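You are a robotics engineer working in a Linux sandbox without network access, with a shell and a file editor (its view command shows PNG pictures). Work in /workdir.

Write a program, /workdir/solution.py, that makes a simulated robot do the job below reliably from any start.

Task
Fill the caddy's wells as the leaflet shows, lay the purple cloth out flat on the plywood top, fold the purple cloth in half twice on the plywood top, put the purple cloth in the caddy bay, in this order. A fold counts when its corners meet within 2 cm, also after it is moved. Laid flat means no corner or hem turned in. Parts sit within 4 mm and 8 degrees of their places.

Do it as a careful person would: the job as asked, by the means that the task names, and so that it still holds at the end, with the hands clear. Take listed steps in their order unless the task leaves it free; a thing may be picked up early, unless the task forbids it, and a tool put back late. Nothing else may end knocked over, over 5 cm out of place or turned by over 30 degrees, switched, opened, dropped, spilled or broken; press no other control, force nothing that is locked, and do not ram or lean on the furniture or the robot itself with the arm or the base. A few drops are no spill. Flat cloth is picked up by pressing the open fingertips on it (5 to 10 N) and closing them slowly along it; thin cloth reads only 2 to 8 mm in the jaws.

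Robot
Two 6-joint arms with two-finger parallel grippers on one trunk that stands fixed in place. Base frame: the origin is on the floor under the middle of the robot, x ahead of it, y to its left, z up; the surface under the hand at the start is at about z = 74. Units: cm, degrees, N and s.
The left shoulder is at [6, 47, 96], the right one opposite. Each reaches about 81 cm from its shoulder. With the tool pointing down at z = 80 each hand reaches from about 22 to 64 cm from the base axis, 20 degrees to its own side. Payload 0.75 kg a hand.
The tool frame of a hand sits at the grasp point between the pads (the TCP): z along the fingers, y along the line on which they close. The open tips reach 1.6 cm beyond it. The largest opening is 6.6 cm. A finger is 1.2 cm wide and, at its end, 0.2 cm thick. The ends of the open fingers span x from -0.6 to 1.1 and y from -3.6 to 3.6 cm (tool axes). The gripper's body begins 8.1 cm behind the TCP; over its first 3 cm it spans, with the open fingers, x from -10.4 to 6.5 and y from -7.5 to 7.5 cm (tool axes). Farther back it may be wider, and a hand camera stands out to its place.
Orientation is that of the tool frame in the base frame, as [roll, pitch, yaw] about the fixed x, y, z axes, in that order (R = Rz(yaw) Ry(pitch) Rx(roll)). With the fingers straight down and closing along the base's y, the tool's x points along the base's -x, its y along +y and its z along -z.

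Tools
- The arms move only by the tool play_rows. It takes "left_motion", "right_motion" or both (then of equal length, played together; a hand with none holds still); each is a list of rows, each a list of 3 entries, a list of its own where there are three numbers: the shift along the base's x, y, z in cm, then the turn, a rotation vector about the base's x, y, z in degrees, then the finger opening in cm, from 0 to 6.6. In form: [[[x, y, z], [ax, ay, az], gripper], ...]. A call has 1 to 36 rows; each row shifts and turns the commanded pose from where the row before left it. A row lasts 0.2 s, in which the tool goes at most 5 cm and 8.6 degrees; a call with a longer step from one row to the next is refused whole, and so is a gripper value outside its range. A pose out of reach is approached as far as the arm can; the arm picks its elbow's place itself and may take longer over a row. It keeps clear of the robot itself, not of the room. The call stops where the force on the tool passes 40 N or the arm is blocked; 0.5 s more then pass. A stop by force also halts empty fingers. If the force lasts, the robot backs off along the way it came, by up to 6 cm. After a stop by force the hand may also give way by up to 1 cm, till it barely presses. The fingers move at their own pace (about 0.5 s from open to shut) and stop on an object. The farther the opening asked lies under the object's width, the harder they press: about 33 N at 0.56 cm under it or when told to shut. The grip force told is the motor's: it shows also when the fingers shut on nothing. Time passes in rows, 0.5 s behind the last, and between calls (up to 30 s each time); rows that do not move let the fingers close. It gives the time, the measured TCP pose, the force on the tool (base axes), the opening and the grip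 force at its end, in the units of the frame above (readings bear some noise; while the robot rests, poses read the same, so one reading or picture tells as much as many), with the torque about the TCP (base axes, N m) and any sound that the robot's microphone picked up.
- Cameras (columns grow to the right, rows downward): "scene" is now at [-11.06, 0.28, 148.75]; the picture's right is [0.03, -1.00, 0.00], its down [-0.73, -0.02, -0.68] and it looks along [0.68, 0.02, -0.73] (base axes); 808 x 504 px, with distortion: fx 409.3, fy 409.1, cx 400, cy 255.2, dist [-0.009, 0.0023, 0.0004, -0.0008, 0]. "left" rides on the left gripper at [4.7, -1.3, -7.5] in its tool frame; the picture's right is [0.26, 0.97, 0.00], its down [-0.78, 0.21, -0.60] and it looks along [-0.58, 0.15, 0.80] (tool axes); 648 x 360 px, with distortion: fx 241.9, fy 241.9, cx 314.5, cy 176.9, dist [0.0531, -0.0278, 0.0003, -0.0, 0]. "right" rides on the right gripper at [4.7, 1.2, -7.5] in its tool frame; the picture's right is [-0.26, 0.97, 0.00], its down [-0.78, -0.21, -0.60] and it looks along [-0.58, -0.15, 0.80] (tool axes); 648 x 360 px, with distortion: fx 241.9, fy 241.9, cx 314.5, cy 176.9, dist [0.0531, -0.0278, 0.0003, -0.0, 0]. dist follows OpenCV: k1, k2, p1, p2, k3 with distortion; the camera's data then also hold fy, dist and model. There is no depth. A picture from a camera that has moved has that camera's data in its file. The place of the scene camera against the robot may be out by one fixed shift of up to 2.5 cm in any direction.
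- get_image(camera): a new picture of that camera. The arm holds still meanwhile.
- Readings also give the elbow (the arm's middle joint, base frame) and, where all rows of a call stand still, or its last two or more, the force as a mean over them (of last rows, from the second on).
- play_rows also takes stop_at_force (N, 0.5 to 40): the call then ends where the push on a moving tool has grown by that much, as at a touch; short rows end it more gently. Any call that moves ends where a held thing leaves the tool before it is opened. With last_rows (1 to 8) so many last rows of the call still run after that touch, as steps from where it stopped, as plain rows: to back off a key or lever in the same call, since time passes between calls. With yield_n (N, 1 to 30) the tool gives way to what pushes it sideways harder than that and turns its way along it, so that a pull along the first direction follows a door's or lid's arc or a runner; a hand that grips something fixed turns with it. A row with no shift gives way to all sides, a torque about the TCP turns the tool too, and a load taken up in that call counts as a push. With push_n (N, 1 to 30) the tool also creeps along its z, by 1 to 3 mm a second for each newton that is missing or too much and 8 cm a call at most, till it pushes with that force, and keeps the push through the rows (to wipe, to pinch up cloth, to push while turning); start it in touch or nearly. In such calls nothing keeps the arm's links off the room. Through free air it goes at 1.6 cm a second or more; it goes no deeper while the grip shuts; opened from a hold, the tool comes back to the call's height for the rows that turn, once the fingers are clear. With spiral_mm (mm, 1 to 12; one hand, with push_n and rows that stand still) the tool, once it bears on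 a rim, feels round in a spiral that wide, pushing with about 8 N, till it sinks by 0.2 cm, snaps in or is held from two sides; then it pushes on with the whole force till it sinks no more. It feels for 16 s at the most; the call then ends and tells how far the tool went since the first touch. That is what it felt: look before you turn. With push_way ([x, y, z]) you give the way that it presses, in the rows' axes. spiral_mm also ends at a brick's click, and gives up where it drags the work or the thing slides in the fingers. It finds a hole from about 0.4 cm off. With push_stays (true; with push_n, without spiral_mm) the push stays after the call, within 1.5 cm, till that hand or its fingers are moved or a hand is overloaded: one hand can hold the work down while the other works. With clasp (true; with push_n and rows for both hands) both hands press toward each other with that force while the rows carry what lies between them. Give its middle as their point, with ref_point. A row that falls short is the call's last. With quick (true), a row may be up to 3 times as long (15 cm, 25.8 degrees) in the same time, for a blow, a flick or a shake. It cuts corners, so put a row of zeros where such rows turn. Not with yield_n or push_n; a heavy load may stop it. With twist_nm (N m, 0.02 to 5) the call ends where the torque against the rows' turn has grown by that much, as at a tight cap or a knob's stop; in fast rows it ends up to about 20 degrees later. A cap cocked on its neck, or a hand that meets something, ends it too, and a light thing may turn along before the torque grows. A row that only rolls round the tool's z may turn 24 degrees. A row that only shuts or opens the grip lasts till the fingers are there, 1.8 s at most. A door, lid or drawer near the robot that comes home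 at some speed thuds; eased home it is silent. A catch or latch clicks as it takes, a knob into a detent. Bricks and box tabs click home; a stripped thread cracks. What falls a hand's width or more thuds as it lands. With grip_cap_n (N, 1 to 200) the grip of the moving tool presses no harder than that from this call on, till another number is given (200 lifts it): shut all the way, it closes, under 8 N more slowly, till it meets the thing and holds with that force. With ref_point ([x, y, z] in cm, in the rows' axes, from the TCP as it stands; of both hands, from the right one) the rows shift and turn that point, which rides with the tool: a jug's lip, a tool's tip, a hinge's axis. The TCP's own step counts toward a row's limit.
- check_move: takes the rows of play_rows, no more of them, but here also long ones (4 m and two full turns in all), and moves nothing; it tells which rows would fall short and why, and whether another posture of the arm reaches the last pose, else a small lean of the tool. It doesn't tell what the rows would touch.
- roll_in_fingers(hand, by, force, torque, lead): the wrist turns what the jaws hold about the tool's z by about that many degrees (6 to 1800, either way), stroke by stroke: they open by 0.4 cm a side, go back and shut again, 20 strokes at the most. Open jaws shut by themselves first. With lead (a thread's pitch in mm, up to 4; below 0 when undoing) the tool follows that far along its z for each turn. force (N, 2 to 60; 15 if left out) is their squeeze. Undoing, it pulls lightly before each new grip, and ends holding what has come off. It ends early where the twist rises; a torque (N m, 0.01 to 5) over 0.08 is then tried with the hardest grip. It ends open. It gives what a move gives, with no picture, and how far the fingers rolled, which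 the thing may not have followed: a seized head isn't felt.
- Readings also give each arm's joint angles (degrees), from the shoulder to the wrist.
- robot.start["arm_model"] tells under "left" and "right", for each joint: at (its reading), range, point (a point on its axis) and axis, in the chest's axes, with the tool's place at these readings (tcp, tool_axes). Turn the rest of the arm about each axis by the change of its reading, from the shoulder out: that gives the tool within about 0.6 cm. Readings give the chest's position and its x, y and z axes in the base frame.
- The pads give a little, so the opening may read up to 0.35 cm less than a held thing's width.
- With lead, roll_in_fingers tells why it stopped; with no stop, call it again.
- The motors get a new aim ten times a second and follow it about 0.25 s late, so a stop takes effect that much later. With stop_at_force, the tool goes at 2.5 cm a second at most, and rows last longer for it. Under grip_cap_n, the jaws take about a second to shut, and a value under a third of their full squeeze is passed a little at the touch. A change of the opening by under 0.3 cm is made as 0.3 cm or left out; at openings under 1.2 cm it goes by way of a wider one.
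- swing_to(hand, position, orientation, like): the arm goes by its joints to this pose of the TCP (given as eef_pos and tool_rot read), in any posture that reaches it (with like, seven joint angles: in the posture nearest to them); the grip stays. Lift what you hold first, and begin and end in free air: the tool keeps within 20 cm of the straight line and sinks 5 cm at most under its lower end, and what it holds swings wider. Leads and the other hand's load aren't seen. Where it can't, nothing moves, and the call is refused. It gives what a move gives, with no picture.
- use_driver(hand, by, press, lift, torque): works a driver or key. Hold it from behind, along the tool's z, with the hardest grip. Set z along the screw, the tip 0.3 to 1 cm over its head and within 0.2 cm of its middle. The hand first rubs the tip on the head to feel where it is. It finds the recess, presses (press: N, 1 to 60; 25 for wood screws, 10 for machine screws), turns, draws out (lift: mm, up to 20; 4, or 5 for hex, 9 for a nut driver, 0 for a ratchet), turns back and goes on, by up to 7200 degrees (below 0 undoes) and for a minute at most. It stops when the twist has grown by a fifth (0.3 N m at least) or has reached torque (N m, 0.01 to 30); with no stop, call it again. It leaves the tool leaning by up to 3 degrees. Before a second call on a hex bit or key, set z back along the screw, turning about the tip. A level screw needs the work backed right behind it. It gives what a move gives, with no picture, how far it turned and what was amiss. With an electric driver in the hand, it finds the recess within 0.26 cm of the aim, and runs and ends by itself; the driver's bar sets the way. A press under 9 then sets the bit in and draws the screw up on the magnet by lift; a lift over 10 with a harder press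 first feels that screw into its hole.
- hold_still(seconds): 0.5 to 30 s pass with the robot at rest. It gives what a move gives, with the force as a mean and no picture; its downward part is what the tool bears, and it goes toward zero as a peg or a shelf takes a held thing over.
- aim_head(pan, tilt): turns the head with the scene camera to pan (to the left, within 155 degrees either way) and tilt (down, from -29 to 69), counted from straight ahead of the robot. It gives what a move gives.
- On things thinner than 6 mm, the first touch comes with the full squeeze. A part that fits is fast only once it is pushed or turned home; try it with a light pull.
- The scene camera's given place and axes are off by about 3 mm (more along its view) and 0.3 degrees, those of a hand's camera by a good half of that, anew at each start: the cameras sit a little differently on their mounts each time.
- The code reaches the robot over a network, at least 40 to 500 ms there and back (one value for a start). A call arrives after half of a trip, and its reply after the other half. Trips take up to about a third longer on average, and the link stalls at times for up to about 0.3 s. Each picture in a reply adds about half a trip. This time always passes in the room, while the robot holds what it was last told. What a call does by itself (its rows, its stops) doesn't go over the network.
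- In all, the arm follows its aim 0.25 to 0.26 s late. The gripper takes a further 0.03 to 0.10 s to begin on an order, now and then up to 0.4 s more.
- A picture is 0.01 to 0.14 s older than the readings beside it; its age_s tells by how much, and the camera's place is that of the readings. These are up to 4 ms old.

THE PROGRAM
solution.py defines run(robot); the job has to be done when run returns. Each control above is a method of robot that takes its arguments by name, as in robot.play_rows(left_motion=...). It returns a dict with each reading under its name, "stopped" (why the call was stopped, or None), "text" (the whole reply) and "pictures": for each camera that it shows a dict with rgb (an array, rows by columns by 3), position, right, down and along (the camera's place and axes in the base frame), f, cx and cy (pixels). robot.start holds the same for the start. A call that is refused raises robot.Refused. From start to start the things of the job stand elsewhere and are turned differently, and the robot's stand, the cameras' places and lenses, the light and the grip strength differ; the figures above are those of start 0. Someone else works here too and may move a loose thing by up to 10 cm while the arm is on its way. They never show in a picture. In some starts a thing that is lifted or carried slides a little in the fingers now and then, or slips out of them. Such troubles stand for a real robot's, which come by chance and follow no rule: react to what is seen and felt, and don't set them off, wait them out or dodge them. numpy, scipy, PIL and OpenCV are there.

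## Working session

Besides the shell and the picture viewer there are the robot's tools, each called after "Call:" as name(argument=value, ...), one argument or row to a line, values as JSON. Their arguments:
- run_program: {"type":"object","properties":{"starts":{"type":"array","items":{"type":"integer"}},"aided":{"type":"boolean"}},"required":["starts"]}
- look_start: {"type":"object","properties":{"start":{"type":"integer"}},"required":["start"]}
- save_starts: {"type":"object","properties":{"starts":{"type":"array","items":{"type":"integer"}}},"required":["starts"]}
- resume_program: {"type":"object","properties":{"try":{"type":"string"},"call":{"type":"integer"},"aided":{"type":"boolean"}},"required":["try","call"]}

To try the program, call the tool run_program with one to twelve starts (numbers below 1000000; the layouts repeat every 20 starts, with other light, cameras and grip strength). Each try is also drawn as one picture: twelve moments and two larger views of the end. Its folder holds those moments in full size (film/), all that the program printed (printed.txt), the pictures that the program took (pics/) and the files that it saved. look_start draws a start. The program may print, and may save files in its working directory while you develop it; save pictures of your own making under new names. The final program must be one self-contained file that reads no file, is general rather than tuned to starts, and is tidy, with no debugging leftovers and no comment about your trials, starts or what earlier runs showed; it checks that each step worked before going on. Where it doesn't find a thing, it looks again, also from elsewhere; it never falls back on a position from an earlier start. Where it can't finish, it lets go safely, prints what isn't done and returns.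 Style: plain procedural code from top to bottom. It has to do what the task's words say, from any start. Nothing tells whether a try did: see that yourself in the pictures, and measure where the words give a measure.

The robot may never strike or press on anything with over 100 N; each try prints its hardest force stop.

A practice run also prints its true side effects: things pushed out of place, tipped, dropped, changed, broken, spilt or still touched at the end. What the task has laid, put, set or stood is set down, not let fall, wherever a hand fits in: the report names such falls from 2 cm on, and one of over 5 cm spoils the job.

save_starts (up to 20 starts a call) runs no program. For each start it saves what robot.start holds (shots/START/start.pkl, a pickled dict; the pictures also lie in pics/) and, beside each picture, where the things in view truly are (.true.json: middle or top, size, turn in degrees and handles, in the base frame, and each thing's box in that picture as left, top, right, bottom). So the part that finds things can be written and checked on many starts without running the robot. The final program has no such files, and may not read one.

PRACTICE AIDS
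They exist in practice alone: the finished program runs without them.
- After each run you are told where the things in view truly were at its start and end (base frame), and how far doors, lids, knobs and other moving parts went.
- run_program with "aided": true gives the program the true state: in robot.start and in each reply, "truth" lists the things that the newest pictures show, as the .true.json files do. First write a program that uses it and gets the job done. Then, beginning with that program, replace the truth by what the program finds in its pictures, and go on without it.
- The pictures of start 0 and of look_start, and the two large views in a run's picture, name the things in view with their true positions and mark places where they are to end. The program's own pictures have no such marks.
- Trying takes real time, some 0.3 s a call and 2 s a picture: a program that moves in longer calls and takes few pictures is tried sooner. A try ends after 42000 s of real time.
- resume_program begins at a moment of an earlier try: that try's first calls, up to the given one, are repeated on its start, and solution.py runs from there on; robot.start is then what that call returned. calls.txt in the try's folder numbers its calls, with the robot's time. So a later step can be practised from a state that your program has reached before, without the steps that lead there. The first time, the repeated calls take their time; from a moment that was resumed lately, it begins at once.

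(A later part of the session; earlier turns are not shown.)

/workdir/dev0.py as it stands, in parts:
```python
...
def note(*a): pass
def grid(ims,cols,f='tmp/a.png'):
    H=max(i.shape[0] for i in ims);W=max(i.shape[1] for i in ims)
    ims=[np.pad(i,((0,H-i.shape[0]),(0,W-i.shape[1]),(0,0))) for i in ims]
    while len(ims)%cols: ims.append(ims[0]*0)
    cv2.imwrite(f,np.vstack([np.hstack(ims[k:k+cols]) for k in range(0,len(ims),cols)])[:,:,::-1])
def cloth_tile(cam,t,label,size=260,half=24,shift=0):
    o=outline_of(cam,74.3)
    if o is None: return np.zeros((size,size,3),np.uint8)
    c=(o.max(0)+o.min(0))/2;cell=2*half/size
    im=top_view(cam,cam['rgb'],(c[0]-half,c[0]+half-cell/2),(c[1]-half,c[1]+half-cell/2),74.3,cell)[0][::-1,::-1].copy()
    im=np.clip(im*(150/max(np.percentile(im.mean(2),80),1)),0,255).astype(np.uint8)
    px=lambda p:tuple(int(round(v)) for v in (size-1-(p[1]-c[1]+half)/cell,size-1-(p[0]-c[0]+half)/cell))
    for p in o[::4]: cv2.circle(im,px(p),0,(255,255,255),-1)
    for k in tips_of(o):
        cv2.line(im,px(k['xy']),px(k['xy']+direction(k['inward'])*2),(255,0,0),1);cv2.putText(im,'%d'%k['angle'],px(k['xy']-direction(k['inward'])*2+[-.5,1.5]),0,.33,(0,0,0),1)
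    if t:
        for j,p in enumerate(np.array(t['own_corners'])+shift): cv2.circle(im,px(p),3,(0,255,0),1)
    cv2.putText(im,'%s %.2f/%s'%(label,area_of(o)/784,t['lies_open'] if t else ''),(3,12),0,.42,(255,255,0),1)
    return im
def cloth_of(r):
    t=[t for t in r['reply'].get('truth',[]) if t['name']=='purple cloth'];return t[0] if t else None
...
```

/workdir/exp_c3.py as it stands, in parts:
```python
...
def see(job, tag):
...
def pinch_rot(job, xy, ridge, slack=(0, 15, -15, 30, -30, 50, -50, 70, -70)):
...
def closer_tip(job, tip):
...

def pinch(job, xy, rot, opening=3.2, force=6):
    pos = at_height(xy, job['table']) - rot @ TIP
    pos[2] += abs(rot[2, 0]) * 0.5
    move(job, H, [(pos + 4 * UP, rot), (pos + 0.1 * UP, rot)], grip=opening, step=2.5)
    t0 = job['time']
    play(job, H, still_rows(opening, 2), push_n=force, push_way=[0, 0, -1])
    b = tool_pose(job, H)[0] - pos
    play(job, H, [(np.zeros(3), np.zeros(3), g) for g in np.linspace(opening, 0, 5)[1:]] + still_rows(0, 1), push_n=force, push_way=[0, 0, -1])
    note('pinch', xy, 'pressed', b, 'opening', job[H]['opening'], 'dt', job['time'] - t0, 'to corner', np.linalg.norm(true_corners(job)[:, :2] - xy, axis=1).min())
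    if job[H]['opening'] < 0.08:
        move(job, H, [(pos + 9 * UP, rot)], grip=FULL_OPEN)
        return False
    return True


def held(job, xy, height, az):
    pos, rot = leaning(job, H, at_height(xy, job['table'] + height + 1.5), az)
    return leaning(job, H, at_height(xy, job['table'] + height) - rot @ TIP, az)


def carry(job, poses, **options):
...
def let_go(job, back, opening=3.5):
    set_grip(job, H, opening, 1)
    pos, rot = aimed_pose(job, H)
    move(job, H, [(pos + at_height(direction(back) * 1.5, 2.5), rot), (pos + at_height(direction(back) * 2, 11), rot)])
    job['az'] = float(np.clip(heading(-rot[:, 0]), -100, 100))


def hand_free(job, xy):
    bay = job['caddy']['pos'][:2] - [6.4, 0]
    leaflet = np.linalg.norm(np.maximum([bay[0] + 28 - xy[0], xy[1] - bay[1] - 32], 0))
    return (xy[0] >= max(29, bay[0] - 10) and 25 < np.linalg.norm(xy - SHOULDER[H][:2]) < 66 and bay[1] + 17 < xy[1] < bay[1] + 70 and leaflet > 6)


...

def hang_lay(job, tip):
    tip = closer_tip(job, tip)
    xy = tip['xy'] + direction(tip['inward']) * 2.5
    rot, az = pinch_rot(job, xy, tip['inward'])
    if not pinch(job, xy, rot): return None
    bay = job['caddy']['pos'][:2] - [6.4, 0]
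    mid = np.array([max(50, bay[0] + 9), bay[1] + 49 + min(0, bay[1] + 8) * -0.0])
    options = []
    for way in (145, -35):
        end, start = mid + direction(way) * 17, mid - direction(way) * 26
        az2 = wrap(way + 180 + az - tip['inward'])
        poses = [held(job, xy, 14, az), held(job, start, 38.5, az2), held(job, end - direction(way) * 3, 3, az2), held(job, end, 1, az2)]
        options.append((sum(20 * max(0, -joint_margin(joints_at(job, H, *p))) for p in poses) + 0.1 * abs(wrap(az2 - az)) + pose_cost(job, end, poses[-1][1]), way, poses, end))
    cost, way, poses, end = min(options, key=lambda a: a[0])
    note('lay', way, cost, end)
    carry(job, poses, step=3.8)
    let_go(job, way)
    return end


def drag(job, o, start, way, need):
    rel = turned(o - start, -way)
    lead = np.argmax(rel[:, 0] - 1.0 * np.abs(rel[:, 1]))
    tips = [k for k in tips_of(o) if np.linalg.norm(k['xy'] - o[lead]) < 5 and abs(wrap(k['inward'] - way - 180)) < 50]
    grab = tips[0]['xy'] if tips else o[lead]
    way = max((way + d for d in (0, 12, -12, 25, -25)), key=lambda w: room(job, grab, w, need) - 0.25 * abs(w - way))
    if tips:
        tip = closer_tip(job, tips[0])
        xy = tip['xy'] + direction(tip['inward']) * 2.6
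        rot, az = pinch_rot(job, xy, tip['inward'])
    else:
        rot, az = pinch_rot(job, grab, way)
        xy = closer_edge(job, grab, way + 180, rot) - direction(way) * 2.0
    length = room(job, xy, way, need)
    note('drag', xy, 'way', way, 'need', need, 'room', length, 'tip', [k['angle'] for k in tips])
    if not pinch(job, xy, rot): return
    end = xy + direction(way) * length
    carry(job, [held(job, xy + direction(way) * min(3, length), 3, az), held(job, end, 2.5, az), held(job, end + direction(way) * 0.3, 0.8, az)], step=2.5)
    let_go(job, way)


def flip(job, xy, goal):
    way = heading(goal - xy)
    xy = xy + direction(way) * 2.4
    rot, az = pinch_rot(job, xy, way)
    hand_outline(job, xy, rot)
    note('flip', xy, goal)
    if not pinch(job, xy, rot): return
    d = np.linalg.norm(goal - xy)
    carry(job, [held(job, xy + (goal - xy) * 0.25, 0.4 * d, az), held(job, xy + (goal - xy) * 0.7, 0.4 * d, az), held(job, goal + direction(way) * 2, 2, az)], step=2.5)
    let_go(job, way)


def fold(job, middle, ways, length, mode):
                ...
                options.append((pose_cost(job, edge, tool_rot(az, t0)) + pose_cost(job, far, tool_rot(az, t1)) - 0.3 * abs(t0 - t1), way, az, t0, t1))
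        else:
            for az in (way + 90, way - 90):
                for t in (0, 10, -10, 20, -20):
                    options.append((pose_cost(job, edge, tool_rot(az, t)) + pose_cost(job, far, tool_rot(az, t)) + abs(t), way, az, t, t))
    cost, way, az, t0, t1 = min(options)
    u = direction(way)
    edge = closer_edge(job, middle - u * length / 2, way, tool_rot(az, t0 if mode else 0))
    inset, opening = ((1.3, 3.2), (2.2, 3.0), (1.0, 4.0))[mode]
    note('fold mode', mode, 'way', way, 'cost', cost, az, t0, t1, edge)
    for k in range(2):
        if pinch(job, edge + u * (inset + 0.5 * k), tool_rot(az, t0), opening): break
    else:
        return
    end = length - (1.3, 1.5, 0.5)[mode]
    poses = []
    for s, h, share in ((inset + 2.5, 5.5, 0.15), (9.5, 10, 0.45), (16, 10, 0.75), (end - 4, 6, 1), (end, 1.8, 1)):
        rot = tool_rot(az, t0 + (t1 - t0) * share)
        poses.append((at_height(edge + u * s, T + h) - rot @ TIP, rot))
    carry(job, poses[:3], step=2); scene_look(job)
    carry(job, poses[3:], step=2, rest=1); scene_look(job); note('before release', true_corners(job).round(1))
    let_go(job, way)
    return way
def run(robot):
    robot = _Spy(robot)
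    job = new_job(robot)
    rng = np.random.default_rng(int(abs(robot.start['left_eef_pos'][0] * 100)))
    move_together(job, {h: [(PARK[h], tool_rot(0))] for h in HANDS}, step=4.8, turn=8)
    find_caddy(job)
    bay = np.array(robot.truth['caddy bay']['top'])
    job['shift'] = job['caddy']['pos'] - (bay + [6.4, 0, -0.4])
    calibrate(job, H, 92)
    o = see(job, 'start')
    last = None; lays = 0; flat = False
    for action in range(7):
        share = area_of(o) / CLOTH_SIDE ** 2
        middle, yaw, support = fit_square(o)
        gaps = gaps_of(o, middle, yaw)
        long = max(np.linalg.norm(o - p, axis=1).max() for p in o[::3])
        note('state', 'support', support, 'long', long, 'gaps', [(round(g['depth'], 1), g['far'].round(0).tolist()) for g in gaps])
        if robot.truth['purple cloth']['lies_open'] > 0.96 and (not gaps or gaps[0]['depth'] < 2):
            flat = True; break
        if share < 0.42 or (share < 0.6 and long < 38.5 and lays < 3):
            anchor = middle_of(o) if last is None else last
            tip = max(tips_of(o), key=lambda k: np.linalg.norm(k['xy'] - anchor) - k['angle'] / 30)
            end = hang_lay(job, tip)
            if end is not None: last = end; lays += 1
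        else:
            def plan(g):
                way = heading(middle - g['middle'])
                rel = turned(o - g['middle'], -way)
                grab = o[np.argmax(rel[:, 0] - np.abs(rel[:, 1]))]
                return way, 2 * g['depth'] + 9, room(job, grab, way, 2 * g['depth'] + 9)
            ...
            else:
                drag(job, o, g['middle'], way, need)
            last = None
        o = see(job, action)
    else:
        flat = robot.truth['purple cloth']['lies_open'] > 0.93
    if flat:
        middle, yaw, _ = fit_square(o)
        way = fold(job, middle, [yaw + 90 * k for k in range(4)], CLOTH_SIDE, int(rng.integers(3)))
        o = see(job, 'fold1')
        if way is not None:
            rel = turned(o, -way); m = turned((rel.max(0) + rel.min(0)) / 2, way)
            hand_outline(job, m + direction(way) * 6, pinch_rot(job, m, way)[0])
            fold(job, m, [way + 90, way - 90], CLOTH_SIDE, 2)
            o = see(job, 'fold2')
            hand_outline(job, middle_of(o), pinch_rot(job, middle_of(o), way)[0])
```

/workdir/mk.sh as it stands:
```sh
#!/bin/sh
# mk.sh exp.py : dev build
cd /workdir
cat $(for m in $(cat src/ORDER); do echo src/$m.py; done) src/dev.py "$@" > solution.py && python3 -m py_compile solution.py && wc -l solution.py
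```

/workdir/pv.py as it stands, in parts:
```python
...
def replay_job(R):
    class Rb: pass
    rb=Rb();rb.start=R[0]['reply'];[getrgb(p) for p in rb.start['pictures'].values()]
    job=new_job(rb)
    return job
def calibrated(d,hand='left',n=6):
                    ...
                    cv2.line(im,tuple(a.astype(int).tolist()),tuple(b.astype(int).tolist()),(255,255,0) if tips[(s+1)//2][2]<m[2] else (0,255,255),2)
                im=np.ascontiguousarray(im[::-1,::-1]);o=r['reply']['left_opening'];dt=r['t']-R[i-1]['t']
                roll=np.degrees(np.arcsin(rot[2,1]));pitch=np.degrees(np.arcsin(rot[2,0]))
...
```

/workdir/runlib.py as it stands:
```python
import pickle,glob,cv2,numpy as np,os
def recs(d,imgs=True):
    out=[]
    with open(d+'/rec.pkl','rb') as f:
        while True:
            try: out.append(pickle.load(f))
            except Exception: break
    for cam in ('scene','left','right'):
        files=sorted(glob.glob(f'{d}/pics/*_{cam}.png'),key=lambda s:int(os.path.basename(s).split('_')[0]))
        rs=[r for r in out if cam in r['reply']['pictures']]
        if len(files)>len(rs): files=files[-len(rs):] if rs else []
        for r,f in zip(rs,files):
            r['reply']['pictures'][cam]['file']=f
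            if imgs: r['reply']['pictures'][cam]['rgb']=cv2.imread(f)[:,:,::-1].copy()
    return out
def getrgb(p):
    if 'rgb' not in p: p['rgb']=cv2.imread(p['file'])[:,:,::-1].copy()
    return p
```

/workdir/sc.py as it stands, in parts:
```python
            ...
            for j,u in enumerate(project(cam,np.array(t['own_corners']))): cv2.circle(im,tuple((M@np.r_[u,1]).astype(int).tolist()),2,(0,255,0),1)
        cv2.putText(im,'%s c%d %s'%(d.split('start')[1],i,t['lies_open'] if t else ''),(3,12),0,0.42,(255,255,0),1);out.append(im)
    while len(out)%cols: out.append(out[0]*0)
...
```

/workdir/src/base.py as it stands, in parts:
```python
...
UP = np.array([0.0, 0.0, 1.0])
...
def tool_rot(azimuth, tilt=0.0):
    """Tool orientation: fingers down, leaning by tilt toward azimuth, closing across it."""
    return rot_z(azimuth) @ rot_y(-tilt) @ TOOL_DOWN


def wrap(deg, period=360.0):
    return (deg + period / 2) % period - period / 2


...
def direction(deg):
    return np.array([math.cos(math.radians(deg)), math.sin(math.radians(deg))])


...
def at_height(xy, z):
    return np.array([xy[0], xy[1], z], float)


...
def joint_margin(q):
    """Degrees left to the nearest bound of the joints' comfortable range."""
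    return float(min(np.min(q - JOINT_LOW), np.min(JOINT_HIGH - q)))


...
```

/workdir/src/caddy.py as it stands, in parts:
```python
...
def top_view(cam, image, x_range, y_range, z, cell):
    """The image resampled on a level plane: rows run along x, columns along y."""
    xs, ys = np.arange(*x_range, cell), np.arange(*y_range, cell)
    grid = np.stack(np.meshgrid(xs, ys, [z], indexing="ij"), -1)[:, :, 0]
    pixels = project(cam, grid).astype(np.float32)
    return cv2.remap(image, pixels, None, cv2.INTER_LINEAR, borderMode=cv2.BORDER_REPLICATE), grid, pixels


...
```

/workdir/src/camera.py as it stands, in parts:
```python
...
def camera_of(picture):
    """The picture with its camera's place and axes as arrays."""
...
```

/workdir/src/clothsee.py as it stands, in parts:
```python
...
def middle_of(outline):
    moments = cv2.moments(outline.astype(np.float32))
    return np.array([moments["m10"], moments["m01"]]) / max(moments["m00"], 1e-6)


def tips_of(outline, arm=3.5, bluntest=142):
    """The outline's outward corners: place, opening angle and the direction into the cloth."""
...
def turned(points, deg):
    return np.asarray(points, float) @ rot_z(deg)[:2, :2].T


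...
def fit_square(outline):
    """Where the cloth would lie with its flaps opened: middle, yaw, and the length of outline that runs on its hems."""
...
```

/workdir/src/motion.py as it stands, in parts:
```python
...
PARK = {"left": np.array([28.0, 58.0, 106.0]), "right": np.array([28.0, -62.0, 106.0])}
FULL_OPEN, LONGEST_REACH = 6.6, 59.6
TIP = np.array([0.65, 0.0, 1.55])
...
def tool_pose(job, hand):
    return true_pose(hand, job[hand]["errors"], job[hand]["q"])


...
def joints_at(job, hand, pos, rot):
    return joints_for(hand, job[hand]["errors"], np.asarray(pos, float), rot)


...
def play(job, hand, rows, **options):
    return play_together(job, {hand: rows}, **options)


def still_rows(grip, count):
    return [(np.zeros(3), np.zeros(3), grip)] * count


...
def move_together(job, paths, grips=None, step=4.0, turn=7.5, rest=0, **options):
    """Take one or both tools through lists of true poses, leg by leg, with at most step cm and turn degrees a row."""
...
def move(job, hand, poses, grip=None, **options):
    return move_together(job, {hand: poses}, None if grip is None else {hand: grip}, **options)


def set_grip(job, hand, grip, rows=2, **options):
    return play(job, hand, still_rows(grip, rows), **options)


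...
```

```bash
cd /workdir
python3 - <<'E'
s=open('exp_c3.py').read()
a=s.index('def pinch(job');b=s.index('def held(')
s=s[:a]+'''def pinch(job, xy, rot, inward=None, opening=6.6, test=False):
    rng = job['rng']
    for attempt in range(1 if test else 3):
        force = [5, 8, 13][rng.integers(3)] if attempt == 0 else (13, 20)[attempt - 1]
        count = [5, 12][rng.integers(2)] if attempt == 0 else 12
        pos = at_height(xy, job['table']) - rot @ TIP
        pos[2] += abs(rot[2, 0]) * 0.5
        move(job, H, [(pos + (4 if attempt == 0 else 1.8) * UP, rot), (pos + 0.2 * UP, rot)], grip=opening, step=2.5)
        t0 = job['time']
        play(job, H, still_rows(opening, 2) + [(np.zeros(3), np.zeros(3), g) for g in np.linspace(opening, 0, count + 1)[1:]] + still_rows(0, 1), push_n=force, push_way=[0, 0, -1])
        if job[H]['grip'] > 0 or job[H]['opening'] > 1.2: set_grip(job, H, 0, 1)
        note('pinch', attempt, 'F', force, 'rows', count, 'from', opening, xy, 'pressed', tool_pose(job, H)[0] - pos, 'opening', job[H]['opening'], 'dt', job['time'] - t0, 'test' if test else '')
        if test:
            play(job, H, [(np.zeros(3), np.zeros(3), g) for g in (2.5, 4.5, 6.6)], push_n=6, push_way=[0, 0, -1])
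            move(job, H, [(pos + 3 * UP, rot)])
            return
        if job[H]['opening'] > 0.08:
            return True
        move(job, H, [(pos + 1.8 * UP, rot)])
        set_grip(job, H, opening, 1)
        if inward is not None: xy = xy + direction(inward) * 0.8
    move(job, H, [(pos + 9 * UP, rot)], grip=FULL_OPEN)
    return False


'''+s[b:]
a=s.index('def hang_lay');b=s.index('def drag(')
s=s[:a]+'''def tip_inset(tip):
    return float(np.clip(4.3 - (85 - tip['angle']) * 0.03, 3.0, 4.3)) if tip['angle'] < 110 else 3.0


def hang_lay(job, tip):
    tip = closer_tip(job, tip)
    xy = tip['xy'] + direction(tip['inward']) * tip_inset(tip)
    rot, az = pinch_rot(job, xy, tip['inward'])
    if not pinch(job, xy, rot, tip['inward']): return None
    bay = job['caddy']['pos'][:2] - [6.4, 0]
    way = -15
    end = np.array([np.clip(bay[0] + 29, 65, 70), bay[1] + 53])
    start = end - direction(way) * 41
    az2 = wrap(way + 180 + az - tip['inward'])
    if abs(az2) > 100:
        way = 165
        end = np.array([max(31, bay[0] - 8), bay[1] + 62])
        start = end - direction(way) * 41
        az2 = wrap(way + 180 + az - tip['inward'])
    poses = [held(job, xy, 16, az), held(job, start, 38, az2), held(job, end - direction(way) * 3, 3, az2), held(job, end, 1, az2)]
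    note('lay', way, end, az, az2, [round(joint_margin(joints_at(job, H, *p))) for p in poses])
    ok = carry(job, poses, step=4.2)
    let_go(job, way)
    return (end, way) if ok else None


'''+s[b:]
s=s.replace("xy = tip['xy'] + direction(tip['inward']) * 2.6","xy = tip['xy'] + direction(tip['inward']) * tip_inset(tip)")
s=s.replace("""    if not pinch(job, xy, rot): return
    end = xy""","""    if not pinch(job, xy, rot, way + 180): return
    end = xy""")
s=s.replace("tips = [k for k in tips_of(o) if","tips = [k for k in tips_of(o, 3.5, 115) if")
s=s.replace("xy = xy + direction(way) * 2.4","xy = xy + direction(way) * 4.3")
s=s.replace("goal + direction(way) * 2, 2","goal, 2")
s=s.replace("inset, opening = ((1.3, 3.2), (2.2, 3.0), (1.0, 4.0))[mode]","inset, opening = ((1.3, 6.6), (3.9, 6.6), (2.0, 6.6))[mode]")
s=s.replace("""    for k in range(2):
        if pinch(job, edge + u * (inset + 0.5 * k), tool_rot(az, t0), opening): break
    else:
        return
    end = length - (1.3, 1.5, 0.5)[mode]""","""    if not pinch(job, edge + u * inset, tool_rot(az, t0), None, opening): return
    end = length - (1.3, 1.5, 0.5)[mode]""")
s=s.replace("bay[1] + 17 < xy[1] < bay[1] + 70","bay[1] + 17 < xy[1] < bay[1] + 70").replace("< 66 and","< 68 and")
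s=s.replace("    move_together(job, {h: [(PARK","    job['rng'] = rng\n    want = 1 + int(rng.integers(2))\n    move_together(job, {h: [(PARK")
a=s.index("        if share < 0.42 or");b=s.index("        else:\n            def plan")
s=s[:a]+'''        if share < 0.35 or lays < want:
            anchor = middle_of(o) if last is None else last[0]
            tip = max(tips_of(o), key=lambda k: np.linalg.norm(k['xy'] - anchor) - k['angle'] / 30)
            last = hang_lay(job, tip)
            lays += last is not None
        elif last is not None:
            end, way = last
            start = end - direction(way) * 19
            across = -105 + (-12 if way < 0 else 5)
            drag(job, o, start, across, 38)
            last = None
'''+s[b:]
s=s.replace("for action in range(7)","for action in range(8)")
s=s.replace("""        way = fold(job, middle, [yaw""","""        note('flat sides', np.ptp(turned(o, -yaw), axis=0))
        if rng.integers(2):
            for k in range(6):
                xy = middle + turned(np.array([(8, 0), (0, 8), (-8, 0), (0, -8), (0, 0), (5, 5)][k]), yaw)
                pinch(job, xy, pinch_rot(job, xy, rng.uniform(-60, 60))[0], None, [6.6, 5.0][k % 2], True)
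            o = see(job, 'tested'); middle, yaw, _ = fit_square(o)
        way = fold(job, middle, [yaw""")
open('exp_c4.py','w').write(s)
E
./mk.sh exp_c4.py; for d in 008_start1 008_start4 007_start3; do timeout 250 python3 fake.py $d 2>&1 | tail -5; grep "lay\|drag" /tmp/log.txt | cut -c1-160; done
```

```text
1259 solution.py
[21 23 1] lay -15 [70.0, 43.68] -2.07 -15.0 [44, 17, 2, 5]
[30 37 2] lay 165 [36.32, 52.68] 14.96 -15.0 [47, 7, 23, 17]
[37 47 2] drag [51.79, 31.24] way -100 need 38 room 23.0 tip []
[46 59 2] drag [57.94, 44.18] way 56.33 need 40.32 room 19.0 tip []
[55 70 2] drag [57.64, 43.88] way 59.22 need 39.6 room 19.0 tip []
[64 79 2] drag [58.34, 43.86] way 58.57 need 39.04 room 19.0 tip []
[73 90 3] drag [58.75, 43.65] way 60.26 need 39.04 room 19.0 tip []
[82 99 3] drag [58.72, 43.5] way 60.93 need 39.12 room 19.0 tip []
[21 22 1] lay -15 [68.39, 47.4] -52.61 -15.0 [45, 18, 5, 4]
[30 36 2] lay 165 [31.39, 56.4] -32.81 -15.0 [51, 4, 18, 12]
[37 45 2] drag [48.14, 38.79] way -100 need 38 room 27.0 tip []
[46 57 2] drag [51.9, 34.41] way -77.51 need 35.21 room 23.0 tip []
[55 71 2] drag [47.64, 38.08] way -111.87 need 35.93 room 28.0 tip []
[64 81 2] drag [48.34, 37.88] way -111.42 need 35.92 room 28.0 tip []
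[73 93 3] drag [48.45, 37.58] way -111.88 need 37.04 room 28.0 tip []
[82 105 3] drag [45.95, 34.65] way 51.3 need 20.44 room 20.0 tip []
[21 24 1] lay -15 [65.0, 48.06] 21.78 -15.0 [50, 14, 12, 2]
[30 37 2] lay 165 [31.0, 57.06] 29.12 -15.0 [50, 9, 20, 14]
[37 48 2] drag [43.88, 21.7] way -100 need 38 room 9.0 tip []
[46 56 2] drag [41.31, 35.65] way 81.0 need 31.45 room 29.0 tip []
[55 66 2] drag [60.86, 37.24] way -178.94 need 43.54 room 31.0 tip []
[64 78 2] drag [41.16, 28.54] way 56.99 need 14.15 room 14.0 tip []
[73 86 3] drag [60.93, 39.59] way -168.99 need 34.74 room 32.0 tip []
[84 101 3] lay 165 [31.0, 57.06] -97.14 -15.0 [32, 9, 20, 14]
```

Call:
run_program(
  starts=[0,1,2,3,4,5,6,7,8,9],
  aided=true,
)

```text
start 0: the program ran to its end; ended at 190 s after 91 calls; force stops 0; side effects: none; picture: runs/009_start0/film.png
truly, at the start (base frame, cm): wax tin middle [55.3, -43.1, 76.4], turned 98.0 degrees; pocket lube can middle [37.5, -25.8, 79.6], turned -174.0 degrees; tyre sealant bottle middle [45.8, -27.6, 78.6], turned 15.0 degrees; chrome polish bottle middle [60.4, -29.5, 78.9], turned -147.0 degrees; visor spray bottle middle [39.7, -39.2, 79.0], turned 44.0 degrees; touch-up paint bottle middle [24.1, -35.3, 77.4], turned 37.0 degrees; spare bulb case middle [54.1, -33.9, 76.9], turned -157.0 degrees; purple cloth middle [45.9, 27.6, 75.6], its own corners [[41.9, 27.5, 74.1], [43.1, 16.3, 74.1], [39.7, 25.5, 74.1], [56.3, 39.9, 74.6]], 29% lying open; plywood top top [56.0, 0.0, 74.0], turned -90.0 degrees; caddy bay top [34.6, -10.0, 74.4], turned -90.0 degrees; care kit caddy middle [41.0, -10.0, 75.5], turned -90.0 degrees
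truly, at the end (base frame, cm): wax tin middle [55.3, -43.1, 76.4], turned 98.0 degrees; pocket lube can middle [37.5, -25.8, 79.6], turned -174.0 degrees; tyre sealant bottle middle [45.8, -27.6, 78.6], turned 15.0 degrees; chrome polish bottle middle [60.4, -29.5, 78.9], turned -147.0 degrees; visor spray bottle middle [39.7, -39.2, 79.0], turned 44.0 degrees; touch-up paint bottle middle [24.1, -35.3, 77.4], turned 37.0 degrees; spare bulb case middle [54.1, -33.9, 76.9], turned -157.0 degrees; purple cloth middle [47.5, 35.1, 74.5], its own corners [[48.8, 39.7, 75.3], [32.5, 44.9, 74.4], [38.3, 17.9, 74.1], [62.9, 28.4, 74.1]], 65% lying open; plywood top top [56.0, 0.0, 74.0], turned -90.0 degrees; caddy bay top [34.6, -10.0, 74.4], turned -90.0 degrees

start 1: the program ran to its end; ended at 198 s after 89 calls; force stops 0; side effects: none; picture: runs/009_start1/film.png
truly, at the start (base frame, cm): wax tin middle [49.6, -29.5, 76.4], turned -86.0 degrees; pocket lube can middle [69.6, -33.7, 79.6], turned -148.0 degrees; tyre sealant bottle middle [36.4, -26.4, 78.6], turned -109.0 degrees; chrome polish bottle middle [53.6, -41.4, 78.9], turned -84.0 degrees; visor spray bottle middle [41.5, -46.8, 79.0], turned -127.0 degrees; touch-up paint bottle middle [40.9, -34.1, 77.4], turned -115.0 degrees; spare bulb case middle [65.3, -26.2, 76.9], turned -170.0 degrees; purple cloth middle [45.6, 29.3, 76.3], its own corners [[40.9, 27.5, 74.1], [48.2, 20.4, 74.1], [40.1, 25.0, 78.2], [50.5, 41.7, 74.3]], 21% lying open; plywood top top [66.0, 0.0, 74.0], turned -90.0 degrees; caddy bay top [44.6, -10.0, 74.4], turned -90.0 degrees
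truly, at the end (base frame, cm): wax tin middle [49.6, -29.5, 76.4], turned -86.0 degrees; pocket lube can middle [69.6, -33.7, 79.6], turned -148.0 degrees; tyre sealant bottle middle [36.4, -26.4, 78.6], turned -109.0 degrees; chrome polish bottle middle [53.6, -41.4, 78.9], turned -84.0 degrees; visor spray bottle middle [41.5, -46.8, 79.0], turned -127.0 degrees; touch-up paint bottle middle [40.9, -34.1, 77.4], turned -115.0 degrees; spare bulb case middle [65.3, -26.2, 76.9], turned -170.0 degrees; purple cloth middle [45.2, 32.2, 74.5], its own corners [[27.1, 37.4, 73.8], [42.2, 26.0, 74.1], [62.7, 24.4, 74.8], [53.5, 49.5, 74.1]], 79% lying open; plywood top top [66.0, 0.0, 74.0], turned -90.0 degrees; caddy bay top [44.6, -10.0, 74.4], turned -90.0 degrees

start 2: the program ran to its end; ended at 221 s after 89 calls; force stops 0; side effects: none; picture: runs/009_start2/film.png
truly, at the start (base frame, cm): wax tin middle [60.1, -22.1, 76.4], turned 41.0 degrees; pocket lube can middle [63.3, -10.5, 79.6], turned -146.0 degrees; tyre sealant bottle middle [37.9, -22.1, 78.6], turned 34.0 degrees; chrome polish bottle middle [51.4, -28.2, 78.9], turned 168.0 degrees; visor spray bottle middle [44.4, -35.3, 79.0], turned 24.0 degrees; touch-up paint bottle middle [33.4, -30.0, 77.4], turned -111.0 degrees; spare bulb case middle [28.4, -26.4, 76.9], turned 8.0 degrees; purple cloth middle [45.5, 37.0, 76.0], its own corners [[40.5, 36.5, 74.1], [46.9, 29.7, 74.1], [47.5, 31.3, 77.4], [48.8, 49.8, 74.1]], 23% lying open; plywood top top [56.0, 10.0, 74.0], turned -90.0 degrees; caddy bay top [34.6, 0.0, 74.4], turned -90.0 degrees; care kit caddy middle [41.0, 0.0, 75.5], turned -90.0 degrees
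truly, at the end (base frame, cm): wax tin middle [60.1, -22.1, 76.4], turned 41.0 degrees; pocket lube can middle [63.3, -10.5, 79.6], turned -146.0 degrees; tyre sealant bottle middle [37.9, -22.1, 78.6], turned 34.0 degrees; chrome polish bottle middle [51.4, -28.2, 78.9], turned 168.0 degrees; visor spray bottle middle [44.4, -35.3, 79.0], turned 24.0 degrees; touch-up paint bottle middle [33.4, -30.0, 77.4], turned -111.0 degrees; spare bulb case middle [28.4, -26.4, 76.9], turned 8.0 degrees; purple cloth middle [49.2, 49.8, 74.8], its own corners [[52.2, 32.4, 74.1], [65.0, 51.5, 74.1], [53.0, 59.0, 74.1], [32.0, 49.4, 75.3]], 63% lying open; plywood top top [56.0, 10.0, 74.0], turned -90.0 degrees; caddy bay top [34.6, 0.0, 74.4], turned -90.0 degrees

start 3: the program ran to its end; ended at 196 s after 90 calls; force stops 0; side effects: none; picture: runs/009_start3/film.png
truly, at the start (base frame, cm): wax tin middle [57.4, -27.3, 76.4], turned 2.0 degrees; pocket lube can middle [41.8, -40.7, 79.6], turned 141.0 degrees; tyre sealant bottle middle [28.7, -23.2, 78.6], turned -77.0 degrees; chrome polish bottle middle [49.5, -27.8, 78.9], turned -168.0 degrees; visor spray bottle middle [26.0, -30.8, 79.0], turned -125.0 degrees; touch-up paint bottle middle [44.4, -20.7, 77.4], turned -94.0 degrees; spare bulb case middle [27.0, -37.5, 76.9], turned 156.0 degrees; purple cloth middle [39.1, 26.7, 76.2], its own corners [[34.0, 25.8, 74.1], [38.4, 16.9, 74.1], [33.3, 25.3, 77.5], [47.1, 34.4, 74.1]], 20% lying open; plywood top top [51.0, 5.0, 74.0], turned -90.0 degrees; caddy bay top [29.6, -5.0, 74.4], turned -90.0 degrees; care kit caddy middle [36.0, -5.0, 75.5], turned -90.0 degrees; leaflet middle [70.7, 2.0, 87.3], turned -83.0 degrees
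truly, at the end (base frame, cm): wax tin middle [57.4, -27.3, 76.4], turned 2.0 degrees; pocket lube can middle [41.8, -40.7, 79.6], turned 141.0 degrees; tyre sealant bottle middle [28.7, -23.2, 78.6], turned -77.0 degrees; chrome polish bottle middle [49.5, -27.8, 78.9], turned -168.0 degrees; visor spray bottle middle [26.0, -30.8, 79.0], turned -125.0 degrees; touch-up paint bottle middle [44.4, -20.7, 77.4], turned -94.0 degrees; spare bulb case middle [27.0, -37.5, 76.9], turned 156.0 degrees; purple cloth middle [45.8, 31.5, 74.5], its own corners [[54.9, 39.8, 74.1], [35.2, 48.4, 74.1], [30.3, 19.6, 74.1], [54.4, 17.0, 74.6]], 79% lying open; plywood top top [51.0, 5.0, 74.0], turned -90.0 degrees; caddy bay top [29.6, -5.0, 74.4], turned -90.0 degrees

start 4: the program ran to its end; ended at 219 s after 89 calls; force stops 0; side effects: none; picture: runs/009_start4/film.png
truly, at the start (base frame, cm): wax tin middle [48.7, -23.3, 76.4], turned -123.0 degrees; pocket lube can middle [60.2, -28.7, 79.6], turned -139.0 degrees; tyre sealant bottle middle [34.4, -42.9, 78.6], turned -73.0 degrees; chrome polish bottle middle [41.8, -32.4, 78.9], turned 102.0 degrees; visor spray bottle middle [36.8, -23.8, 79.0], turned 19.0 degrees; touch-up paint bottle middle [60.8, -21.6, 77.4], turned 4.0 degrees; spare bulb case middle [42.4, -41.9, 76.9], turned 158.0 degrees; purple cloth middle [45.1, 33.6, 75.9], its own corners [[40.6, 33.2, 74.1], [46.2, 25.1, 74.1], [39.3, 28.9, 77.4], [52.1, 44.9, 74.1]], 22% lying open; plywood top top [61.0, 5.0, 74.0], turned -90.0 degrees; caddy bay top [39.6, -5.0, 74.4], turned -90.0 degrees; care kit caddy middle [46.0, -5.0, 75.5], turned -90.0 degrees
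truly, at the end (base frame, cm): wax tin middle [48.7, -23.3, 76.4], turned -123.0 degrees; pocket lube can middle [60.2, -28.7, 79.6], turned -139.0 degrees; tyre sealant bottle middle [34.4, -42.9, 78.6], turned -73.0 degrees; chrome polish bottle middle [41.8, -32.4, 78.9], turned 102.0 degrees; visor spray bottle middle [36.8, -23.8, 79.0], turned 19.0 degrees; touch-up paint bottle middle [60.8, -21.6, 77.4], turned 4.0 degrees; spare bulb case middle [42.4, -41.9, 76.9], turned 158.0 degrees; purple cloth middle [44.5, 42.7, 74.5], its own corners [[38.8, 29.3, 74.1], [61.4, 36.8, 74.8], [46.7, 61.8, 74.1], [27.7, 49.2, 74.1]], 76% lying open; plywood top top [61.0, 5.0, 74.0], turned -90.0 degrees; caddy bay top [39.6, -5.0, 74.4], turned -90.0 degrees

start 5: the program ran to its end; ended at 210 s after 89 calls; force stops 0; side effects: none; picture: runs/009_start5/film.png
truly, at the start (base frame, cm): wax tin middle [28.1, -33.2, 76.4], turned -1.0 degrees; pocket lube can middle [34.9, -23.2, 79.6], turned -101.0 degrees; tyre sealant bottle middle [59.2, -11.7, 78.6], turned -112.0 degrees; chrome polish bottle middle [25.5, -23.9, 78.9], turned 4.0 degrees; visor spray bottle middle [49.7, -35.4, 79.0], turned -97.0 degrees; touch-up paint bottle middle [43.9, -26.3, 77.4], turned -35.0 degrees; spare bulb case middle [29.7, -47.8, 76.9], turned -41.0 degrees; purple cloth middle [37.9, 32.3, 75.9], its own corners [[33.6, 32.7, 74.1], [38.8, 24.6, 74.1], [31.8, 29.0, 77.5], [44.4, 43.9, 74.1]], 21% lying open; plywood top top [51.0, 5.0, 74.0], turned -90.0 degrees; caddy bay top [29.6, -5.0, 74.4], turned -90.0 degrees; care kit caddy middle [36.0, -5.0, 75.5], turned -90.0 degrees
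truly, at the end (base frame, cm): wax tin middle [28.1, -33.2, 76.4], turned -1.0 degrees; pocket lube can middle [34.9, -23.2, 79.6], turned -101.0 degrees; tyre sealant bottle middle [59.2, -11.7, 78.6], turned -112.0 degrees; chrome polish bottle middle [25.5, -23.9, 78.9], turned 4.0 degrees; visor spray bottle middle [49.7, -35.4, 79.0], turned -97.0 degrees; touch-up paint bottle middle [43.9, -26.3, 77.4], turned -35.0 degrees; spare bulb case middle [29.7, -47.8, 76.9], turned -41.0 degrees; purple cloth middle [47.1, 32.0, 74.7], its own corners [[51.9, 18.1, 74.8], [27.8, 33.0, 74.7], [46.5, 23.6, 74.1], [64.7, 32.0, 74.1]], 52% lying open; plywood top top [51.0, 5.0, 74.0], turned -90.0 degrees; caddy bay top [29.6, -5.0, 74.4], turned -90.0 degrees

start 6: the program ran to its end; ended at 216 s after 105 calls; force stops 0; side effects: none; picture: runs/009_start6/film.png
truly, at the start (base frame, cm): wax tin middle [41.9, -43.8, 76.4], turned 94.0 degrees; pocket lube can middle [32.0, -47.8, 79.6], turned 12.0 degrees; tyre sealant bottle middle [34.4, -38.2, 78.6], turned -178.0 degrees; chrome polish bottle middle [50.7, -43.6, 78.9], turned 71.0 degrees; visor spray bottle middle [65.9, -35.0, 79.0], turned 144.0 degrees; touch-up paint bottle middle [44.1, -53.9, 77.4], turned 45.0 degrees; spare bulb case middle [50.7, -36.0, 76.9], turned 78.0 degrees; purple cloth middle [42.4, 11.0, 76.1], its own corners [[38.2, 8.9, 74.1], [45.3, 1.6, 74.1], [37.3, 6.4, 77.3], [50.3, 18.9, 74.1]], 21% lying open; plywood top top [61.0, -10.0, 74.0], turned -90.0 degrees; caddy bay top [39.6, -20.0, 74.4], turned -90.0 degrees; care kit caddy middle [46.0, -20.0, 75.5], turned -90.0 degrees
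truly, at the end (base frame, cm): wax tin middle [41.9, -43.8, 76.4], turned 94.0 degrees; pocket lube can middle [32.0, -47.8, 79.6], turned 12.0 degrees; tyre sealant bottle middle [34.4, -38.2, 78.6], turned -178.0 degrees; chrome polish bottle middle [50.7, -43.6, 78.9], turned 71.0 degrees; visor spray bottle middle [65.9, -35.0, 79.0], turned 144.0 degrees; touch-up paint bottle middle [44.1, -53.9, 77.4], turned 45.0 degrees; spare bulb case middle [50.7, -36.0, 76.9], turned 78.0 degrees; purple cloth middle [49.0, 38.8, 74.4], its own corners [[44.7, 19.5, 74.2], [69.4, 34.9, 74.1], [50.4, 57.6, 74.3], [31.3, 45.0, 74.1]], 89% lying open; plywood top top [61.0, -10.0, 74.0], turned -90.0 degrees; caddy bay top [39.6, -20.0, 74.4], turned -90.0 degrees

start 7: the program ran to its end; ended at 199 s after 91 calls; force stops 0; side effects: none; picture: runs/009_start7/film.png
truly, at the start (base frame, cm): wax tin middle [64.3, -21.4, 76.4], turned -116.0 degrees; pocket lube can middle [44.5, -26.2, 79.6], turned 109.0 degrees; tyre sealant bottle middle [23.4, -43.3, 78.6], turned 64.0 degrees; chrome polish bottle middle [44.2, -39.4, 78.9], turned -116.0 degrees; visor spray bottle middle [35.0, -20.8, 79.0], turned -67.0 degrees; touch-up paint bottle middle [36.5, -29.7, 77.4], turned 4.0 degrees; spare bulb case middle [23.0, -28.9, 76.9], turned -113.0 degrees; purple cloth middle [36.8, 22.0, 76.5], its own corners [[32.2, 20.3, 74.1], [37.4, 11.9, 74.1], [31.1, 18.4, 77.7], [40.7, 33.4, 74.1]], 20% lying open; plywood top top [51.0, 5.0, 74.0], turned -90.0 degrees; caddy bay top [29.6, -5.0, 74.4], turned -90.0 degrees; care kit caddy middle [36.0, -5.0, 75.5], turned -90.0 degrees; leaflet middle [68.5, 5.8, 87.3], turned -94.0 degrees
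truly, at the end (base frame, cm): wax tin middle [64.3, -21.4, 76.4], turned -116.0 degrees; pocket lube can middle [44.5, -26.2, 79.6], turned 109.0 degrees; tyre sealant bottle middle [23.4, -43.3, 78.6], turned 64.0 degrees; chrome polish bottle middle [44.2, -39.4, 78.9], turned -116.0 degrees; visor spray bottle middle [35.0, -20.8, 79.0], turned -67.0 degrees; touch-up paint bottle middle [36.5, -29.7, 77.4], turned 4.0 degrees; spare bulb case middle [23.0, -28.9, 76.9], turned -113.0 degrees; purple cloth middle [46.9, 33.8, 74.5], its own corners [[27.3, 34.2, 74.2], [39.1, 38.5, 74.1], [65.8, 32.6, 74.1], [49.6, 15.7, 74.1]], 71% lying open; plywood top top [51.0, 5.0, 74.0], turned -90.0 degrees; caddy bay top [29.6, -5.0, 74.4], turned -90.0 degrees

start 8: the program crashed; ended at 130 s after 55 calls; force stops 0; side effects: ck cloth on the floor; picture: runs/009_start8/film.png
truly, at the start (base frame, cm): wax tin middle [39.9, -30.1, 76.4], turned -152.0 degrees; pocket lube can middle [73.6, -28.4, 79.6], turned -55.0 degrees; tyre sealant bottle middle [58.9, -24.6, 78.6], turned -64.0 degrees; chrome polish bottle middle [48.8, -26.7, 78.9], turned 54.0 degrees; visor spray bottle middle [40.3, -21.2, 79.0], turned -109.0 degrees; touch-up paint bottle middle [72.2, -20.5, 77.4], turned 179.0 degrees; spare bulb case middle [48.1, -43.5, 76.9], turned 43.0 degrees; purple cloth middle [52.5, 27.5, 76.3], its own corners [[48.2, 27.2, 74.1], [55.1, 20.8, 74.1], [49.6, 23.5, 80.8], [50.2, 41.1, 74.1]], 21% lying open; plywood top top [61.0, 5.0, 74.0], turned -90.0 degrees; caddy bay top [39.6, -5.0, 74.4], turned -90.0 degrees; care kit caddy middle [46.0, -5.0, 75.5], turned -90.0 degrees
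truly, at the end (base frame, cm): wax tin middle [39.9, -30.1, 76.4], turned -152.0 degrees; pocket lube can middle [73.6, -28.4, 79.6], turned -55.0 degrees; tyre sealant bottle middle [58.9, -24.6, 78.6], turned -64.0 degrees; chrome polish bottle middle [48.8, -26.7, 78.9], turned 54.0 degrees; visor spray bottle middle [40.3, -21.2, 79.0], turned -109.0 degrees; touch-up paint bottle middle [72.2, -20.5, 77.4], turned 179.0 degrees; spare bulb case middle [48.1, -43.5, 76.9], turned 43.0 degrees; purple cloth middle [24.2, 46.1, 1.3], its own corners [[32.0, 33.5, 1.0], [15.6, 50.9, 0.1], [25.8, 64.6, 0.2], [27.9, 46.7, 0.2]], 31% lying open; plywood top top [61.0, 5.0, 74.0], turned -90.0 degrees; caddy bay top [39.6, -5.0, 74.4], turned -90.0 degrees
Traceback (most recent call last):
  File "solution.py", line 1241, in run
    o = see(job, action)
  File "solution.py", line 987, in see
    note('SEE', tag, 'open', t['lies_open'], 'area', area_of(o) / CLOTH_SIDE ** 2, 'top', t['top_z'], c.round(1), 'sides', np.linalg.norm(c - np.roll(c, 1, 0), axis=1).round(1))
                                                     ~~~~~~~^^^
  File "solution.py", line 867, in area_of
    return cv2.contourArea(outline.astype(np.float32))
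                           ^^^^^^^^^^^^^^
AttributeError: 'NoneType' object has no attribute 'astype'

start 9: the program ran to its end; ended at 221 s after 89 calls; force stops 0; side effects: none; picture: runs/009_start9/film.png
truly, at the start (base frame, cm): wax tin middle [53.9, -26.1, 76.4], turned -19.0 degrees; pocket lube can middle [64.7, -21.3, 79.6], turned 82.0 degrees; tyre sealant bottle middle [43.3, -37.3, 78.6], turned -103.0 degrees; chrome polish bottle middle [33.3, -38.2, 78.9], turned 72.0 degrees; visor spray bottle middle [58.5, -33.6, 79.0], turned -166.0 degrees; touch-up paint bottle middle [44.8, -22.2, 77.4], turned 95.0 degrees; spare bulb case middle [33.8, -28.1, 76.9], turned -171.0 degrees; purple cloth middle [46.6, 23.2, 75.9], its own corners [[42.3, 23.7, 74.1], [46.7, 16.7, 74.1], [42.5, 20.7, 74.8], [56.2, 34.4, 75.0]], 21% lying open; plywood top top [61.0, 5.0, 74.0], turned -90.0 degrees; caddy bay top [39.6, -5.0, 74.4], turned -90.0 degrees; care kit caddy middle [46.0, -5.0, 75.5], turned -90.0 degrees
truly, at the end (base frame, cm): wax tin middle [53.9, -26.1, 76.4], turned -19.0 degrees; pocket lube can middle [64.7, -21.3, 79.6], turned 82.0 degrees; tyre sealant bottle middle [43.3, -37.3, 78.6], turned -103.0 degrees; chrome polish bottle middle [33.3, -38.2, 78.9], turned 72.0 degrees; visor spray bottle middle [58.5, -33.6, 79.0], turned -166.0 degrees; touch-up paint bottle middle [44.8, -22.2, 77.4], turned 95.0 degrees; spare bulb case middle [33.8, -28.1, 76.9], turned -171.0 degrees; purple cloth middle [49.4, 43.3, 74.7], its own corners [[48.5, 61.0, 74.1], [32.3, 37.3, 74.1], [39.4, 42.1, 74.1], [67.6, 42.1, 74.1]], 61% lying open; plywood top top [61.0, 5.0, 74.0], turned -90.0 degrees; caddy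 bay top [39.6, -5.0, 74.4], turned -90.0 degrees
```

```bash
cd /workdir && grep -h "pinch" runs/009_start*/log.txt | awk '{o=0;for(i=1;i<=NF;i++) if($i=="opening") o=$(i+1); else if($i=="dt") d=$(i+1); k="att" $5 " F" $7 " rows" $9; n[k]++; if(o<0.08) f[k]++; else if(o<0.3) s[k]++; t[k]+=d} END{for(k in n) print k, "n",n[k],"fail",f[k]+0,"single",s[k]+0,"dt",t[k]/n[k]}' | sort; cat > tv.py <<'E'
# tv.py cols size dirs : top views of all scene pictures with square fit
from dev0 import *
cols,size=int(sys.argv[1]),int(sys.argv[2]);out=[]
for d in sys.argv[3:]:
    sl='0:'
    if ':' in d: d,sl=d.split(':',1)
    R=recs('runs/'+d,False)
    P=eval('P[%s]'%sl,dict(P=[(i,r) for i,r in enumerate(R) if 'scene' in r['reply']['pictures']][2:]))
    bay=[t for t in R[0]['reply']['truth'] if t['name']=='caddy bay'][0]['top']
    for i,r in P:
        cam=camera_of(getrgb(r['reply']['pictures']['scene']));t=cloth_of(r)
        x0,y0,W=20,bay[1]+8,66;cell=W/size;H=int(size*.86)
        im=top_view(cam,cam['rgb'],(x0,x0+H*cell-cell/2),(y0,y0+W-cell/2),74.5,cell)[0][::-1,::-1].copy()
        im=np.clip(im*(150/max(np.percentile(im.mean(2),70),1)),0,255).astype(np.uint8)
        px=lambda p:(int(size-1-(p[1]-y0)/cell),int(H-1-(p[0]-x0)/cell))
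        if t:
            for j,p in enumerate(t['own_corners']): cv2.putText(im,str(j),(px(p)[0]-3,px(p)[1]+3),0,.35,(0,255,0) if p[2]<74.25 else (255,255,255),1)
        nxt=[k for k in range(i+1,len(R)) if 'scene' in R[k]['reply']['pictures']]
        path=[q['reply']['left_eef_pos'] for q in R[i:(nxt[0] if nxt else len(R))] if q['reply'].get('left_opening',9)<1.5]
        if path:
            cv2.circle(im,px(path[0]),3,(255,0,0),1);cv2.polylines(im,[np.array([px(p) for p in path])],False,(255,0,0),1)
        cv2.putText(im,'%s c%d %s'%(d.split('start')[1],i,t['lies_open'] if t else ''),(3,12),0,0.42,(255,255,0),1);out.append(im)
    while len(out)%cols: out.append(out[0]*0)
grid(out,cols)
E
python3 tv.py 8 245 009_start0:1: 009_start1:1: 009_start2:1: 009_start3:1: 009_start4:1: 009_start6:1:
```

```text
att0 F13 rows12 n 9 fail 1 single 2 dt 7.96667
att0 F13 rows5 n 13 fail 0 single 1 dt 6.45385
att0 F5 rows12 n 20 fail 1 single 2 dt 7.935
att0 F5 rows5 n 14 fail 0 single 1 dt 6.75
att0 F8 rows12 n 11 fail 0 single 2 dt 8.04545
att0 F8 rows5 n 9 fail 0 single 2 dt 5.83333
att1 F13 rows12 n 2 fail 2 single 0 dt 4
att2 F20 rows12 n 2 fail 2 single 0 dt 3.6
```

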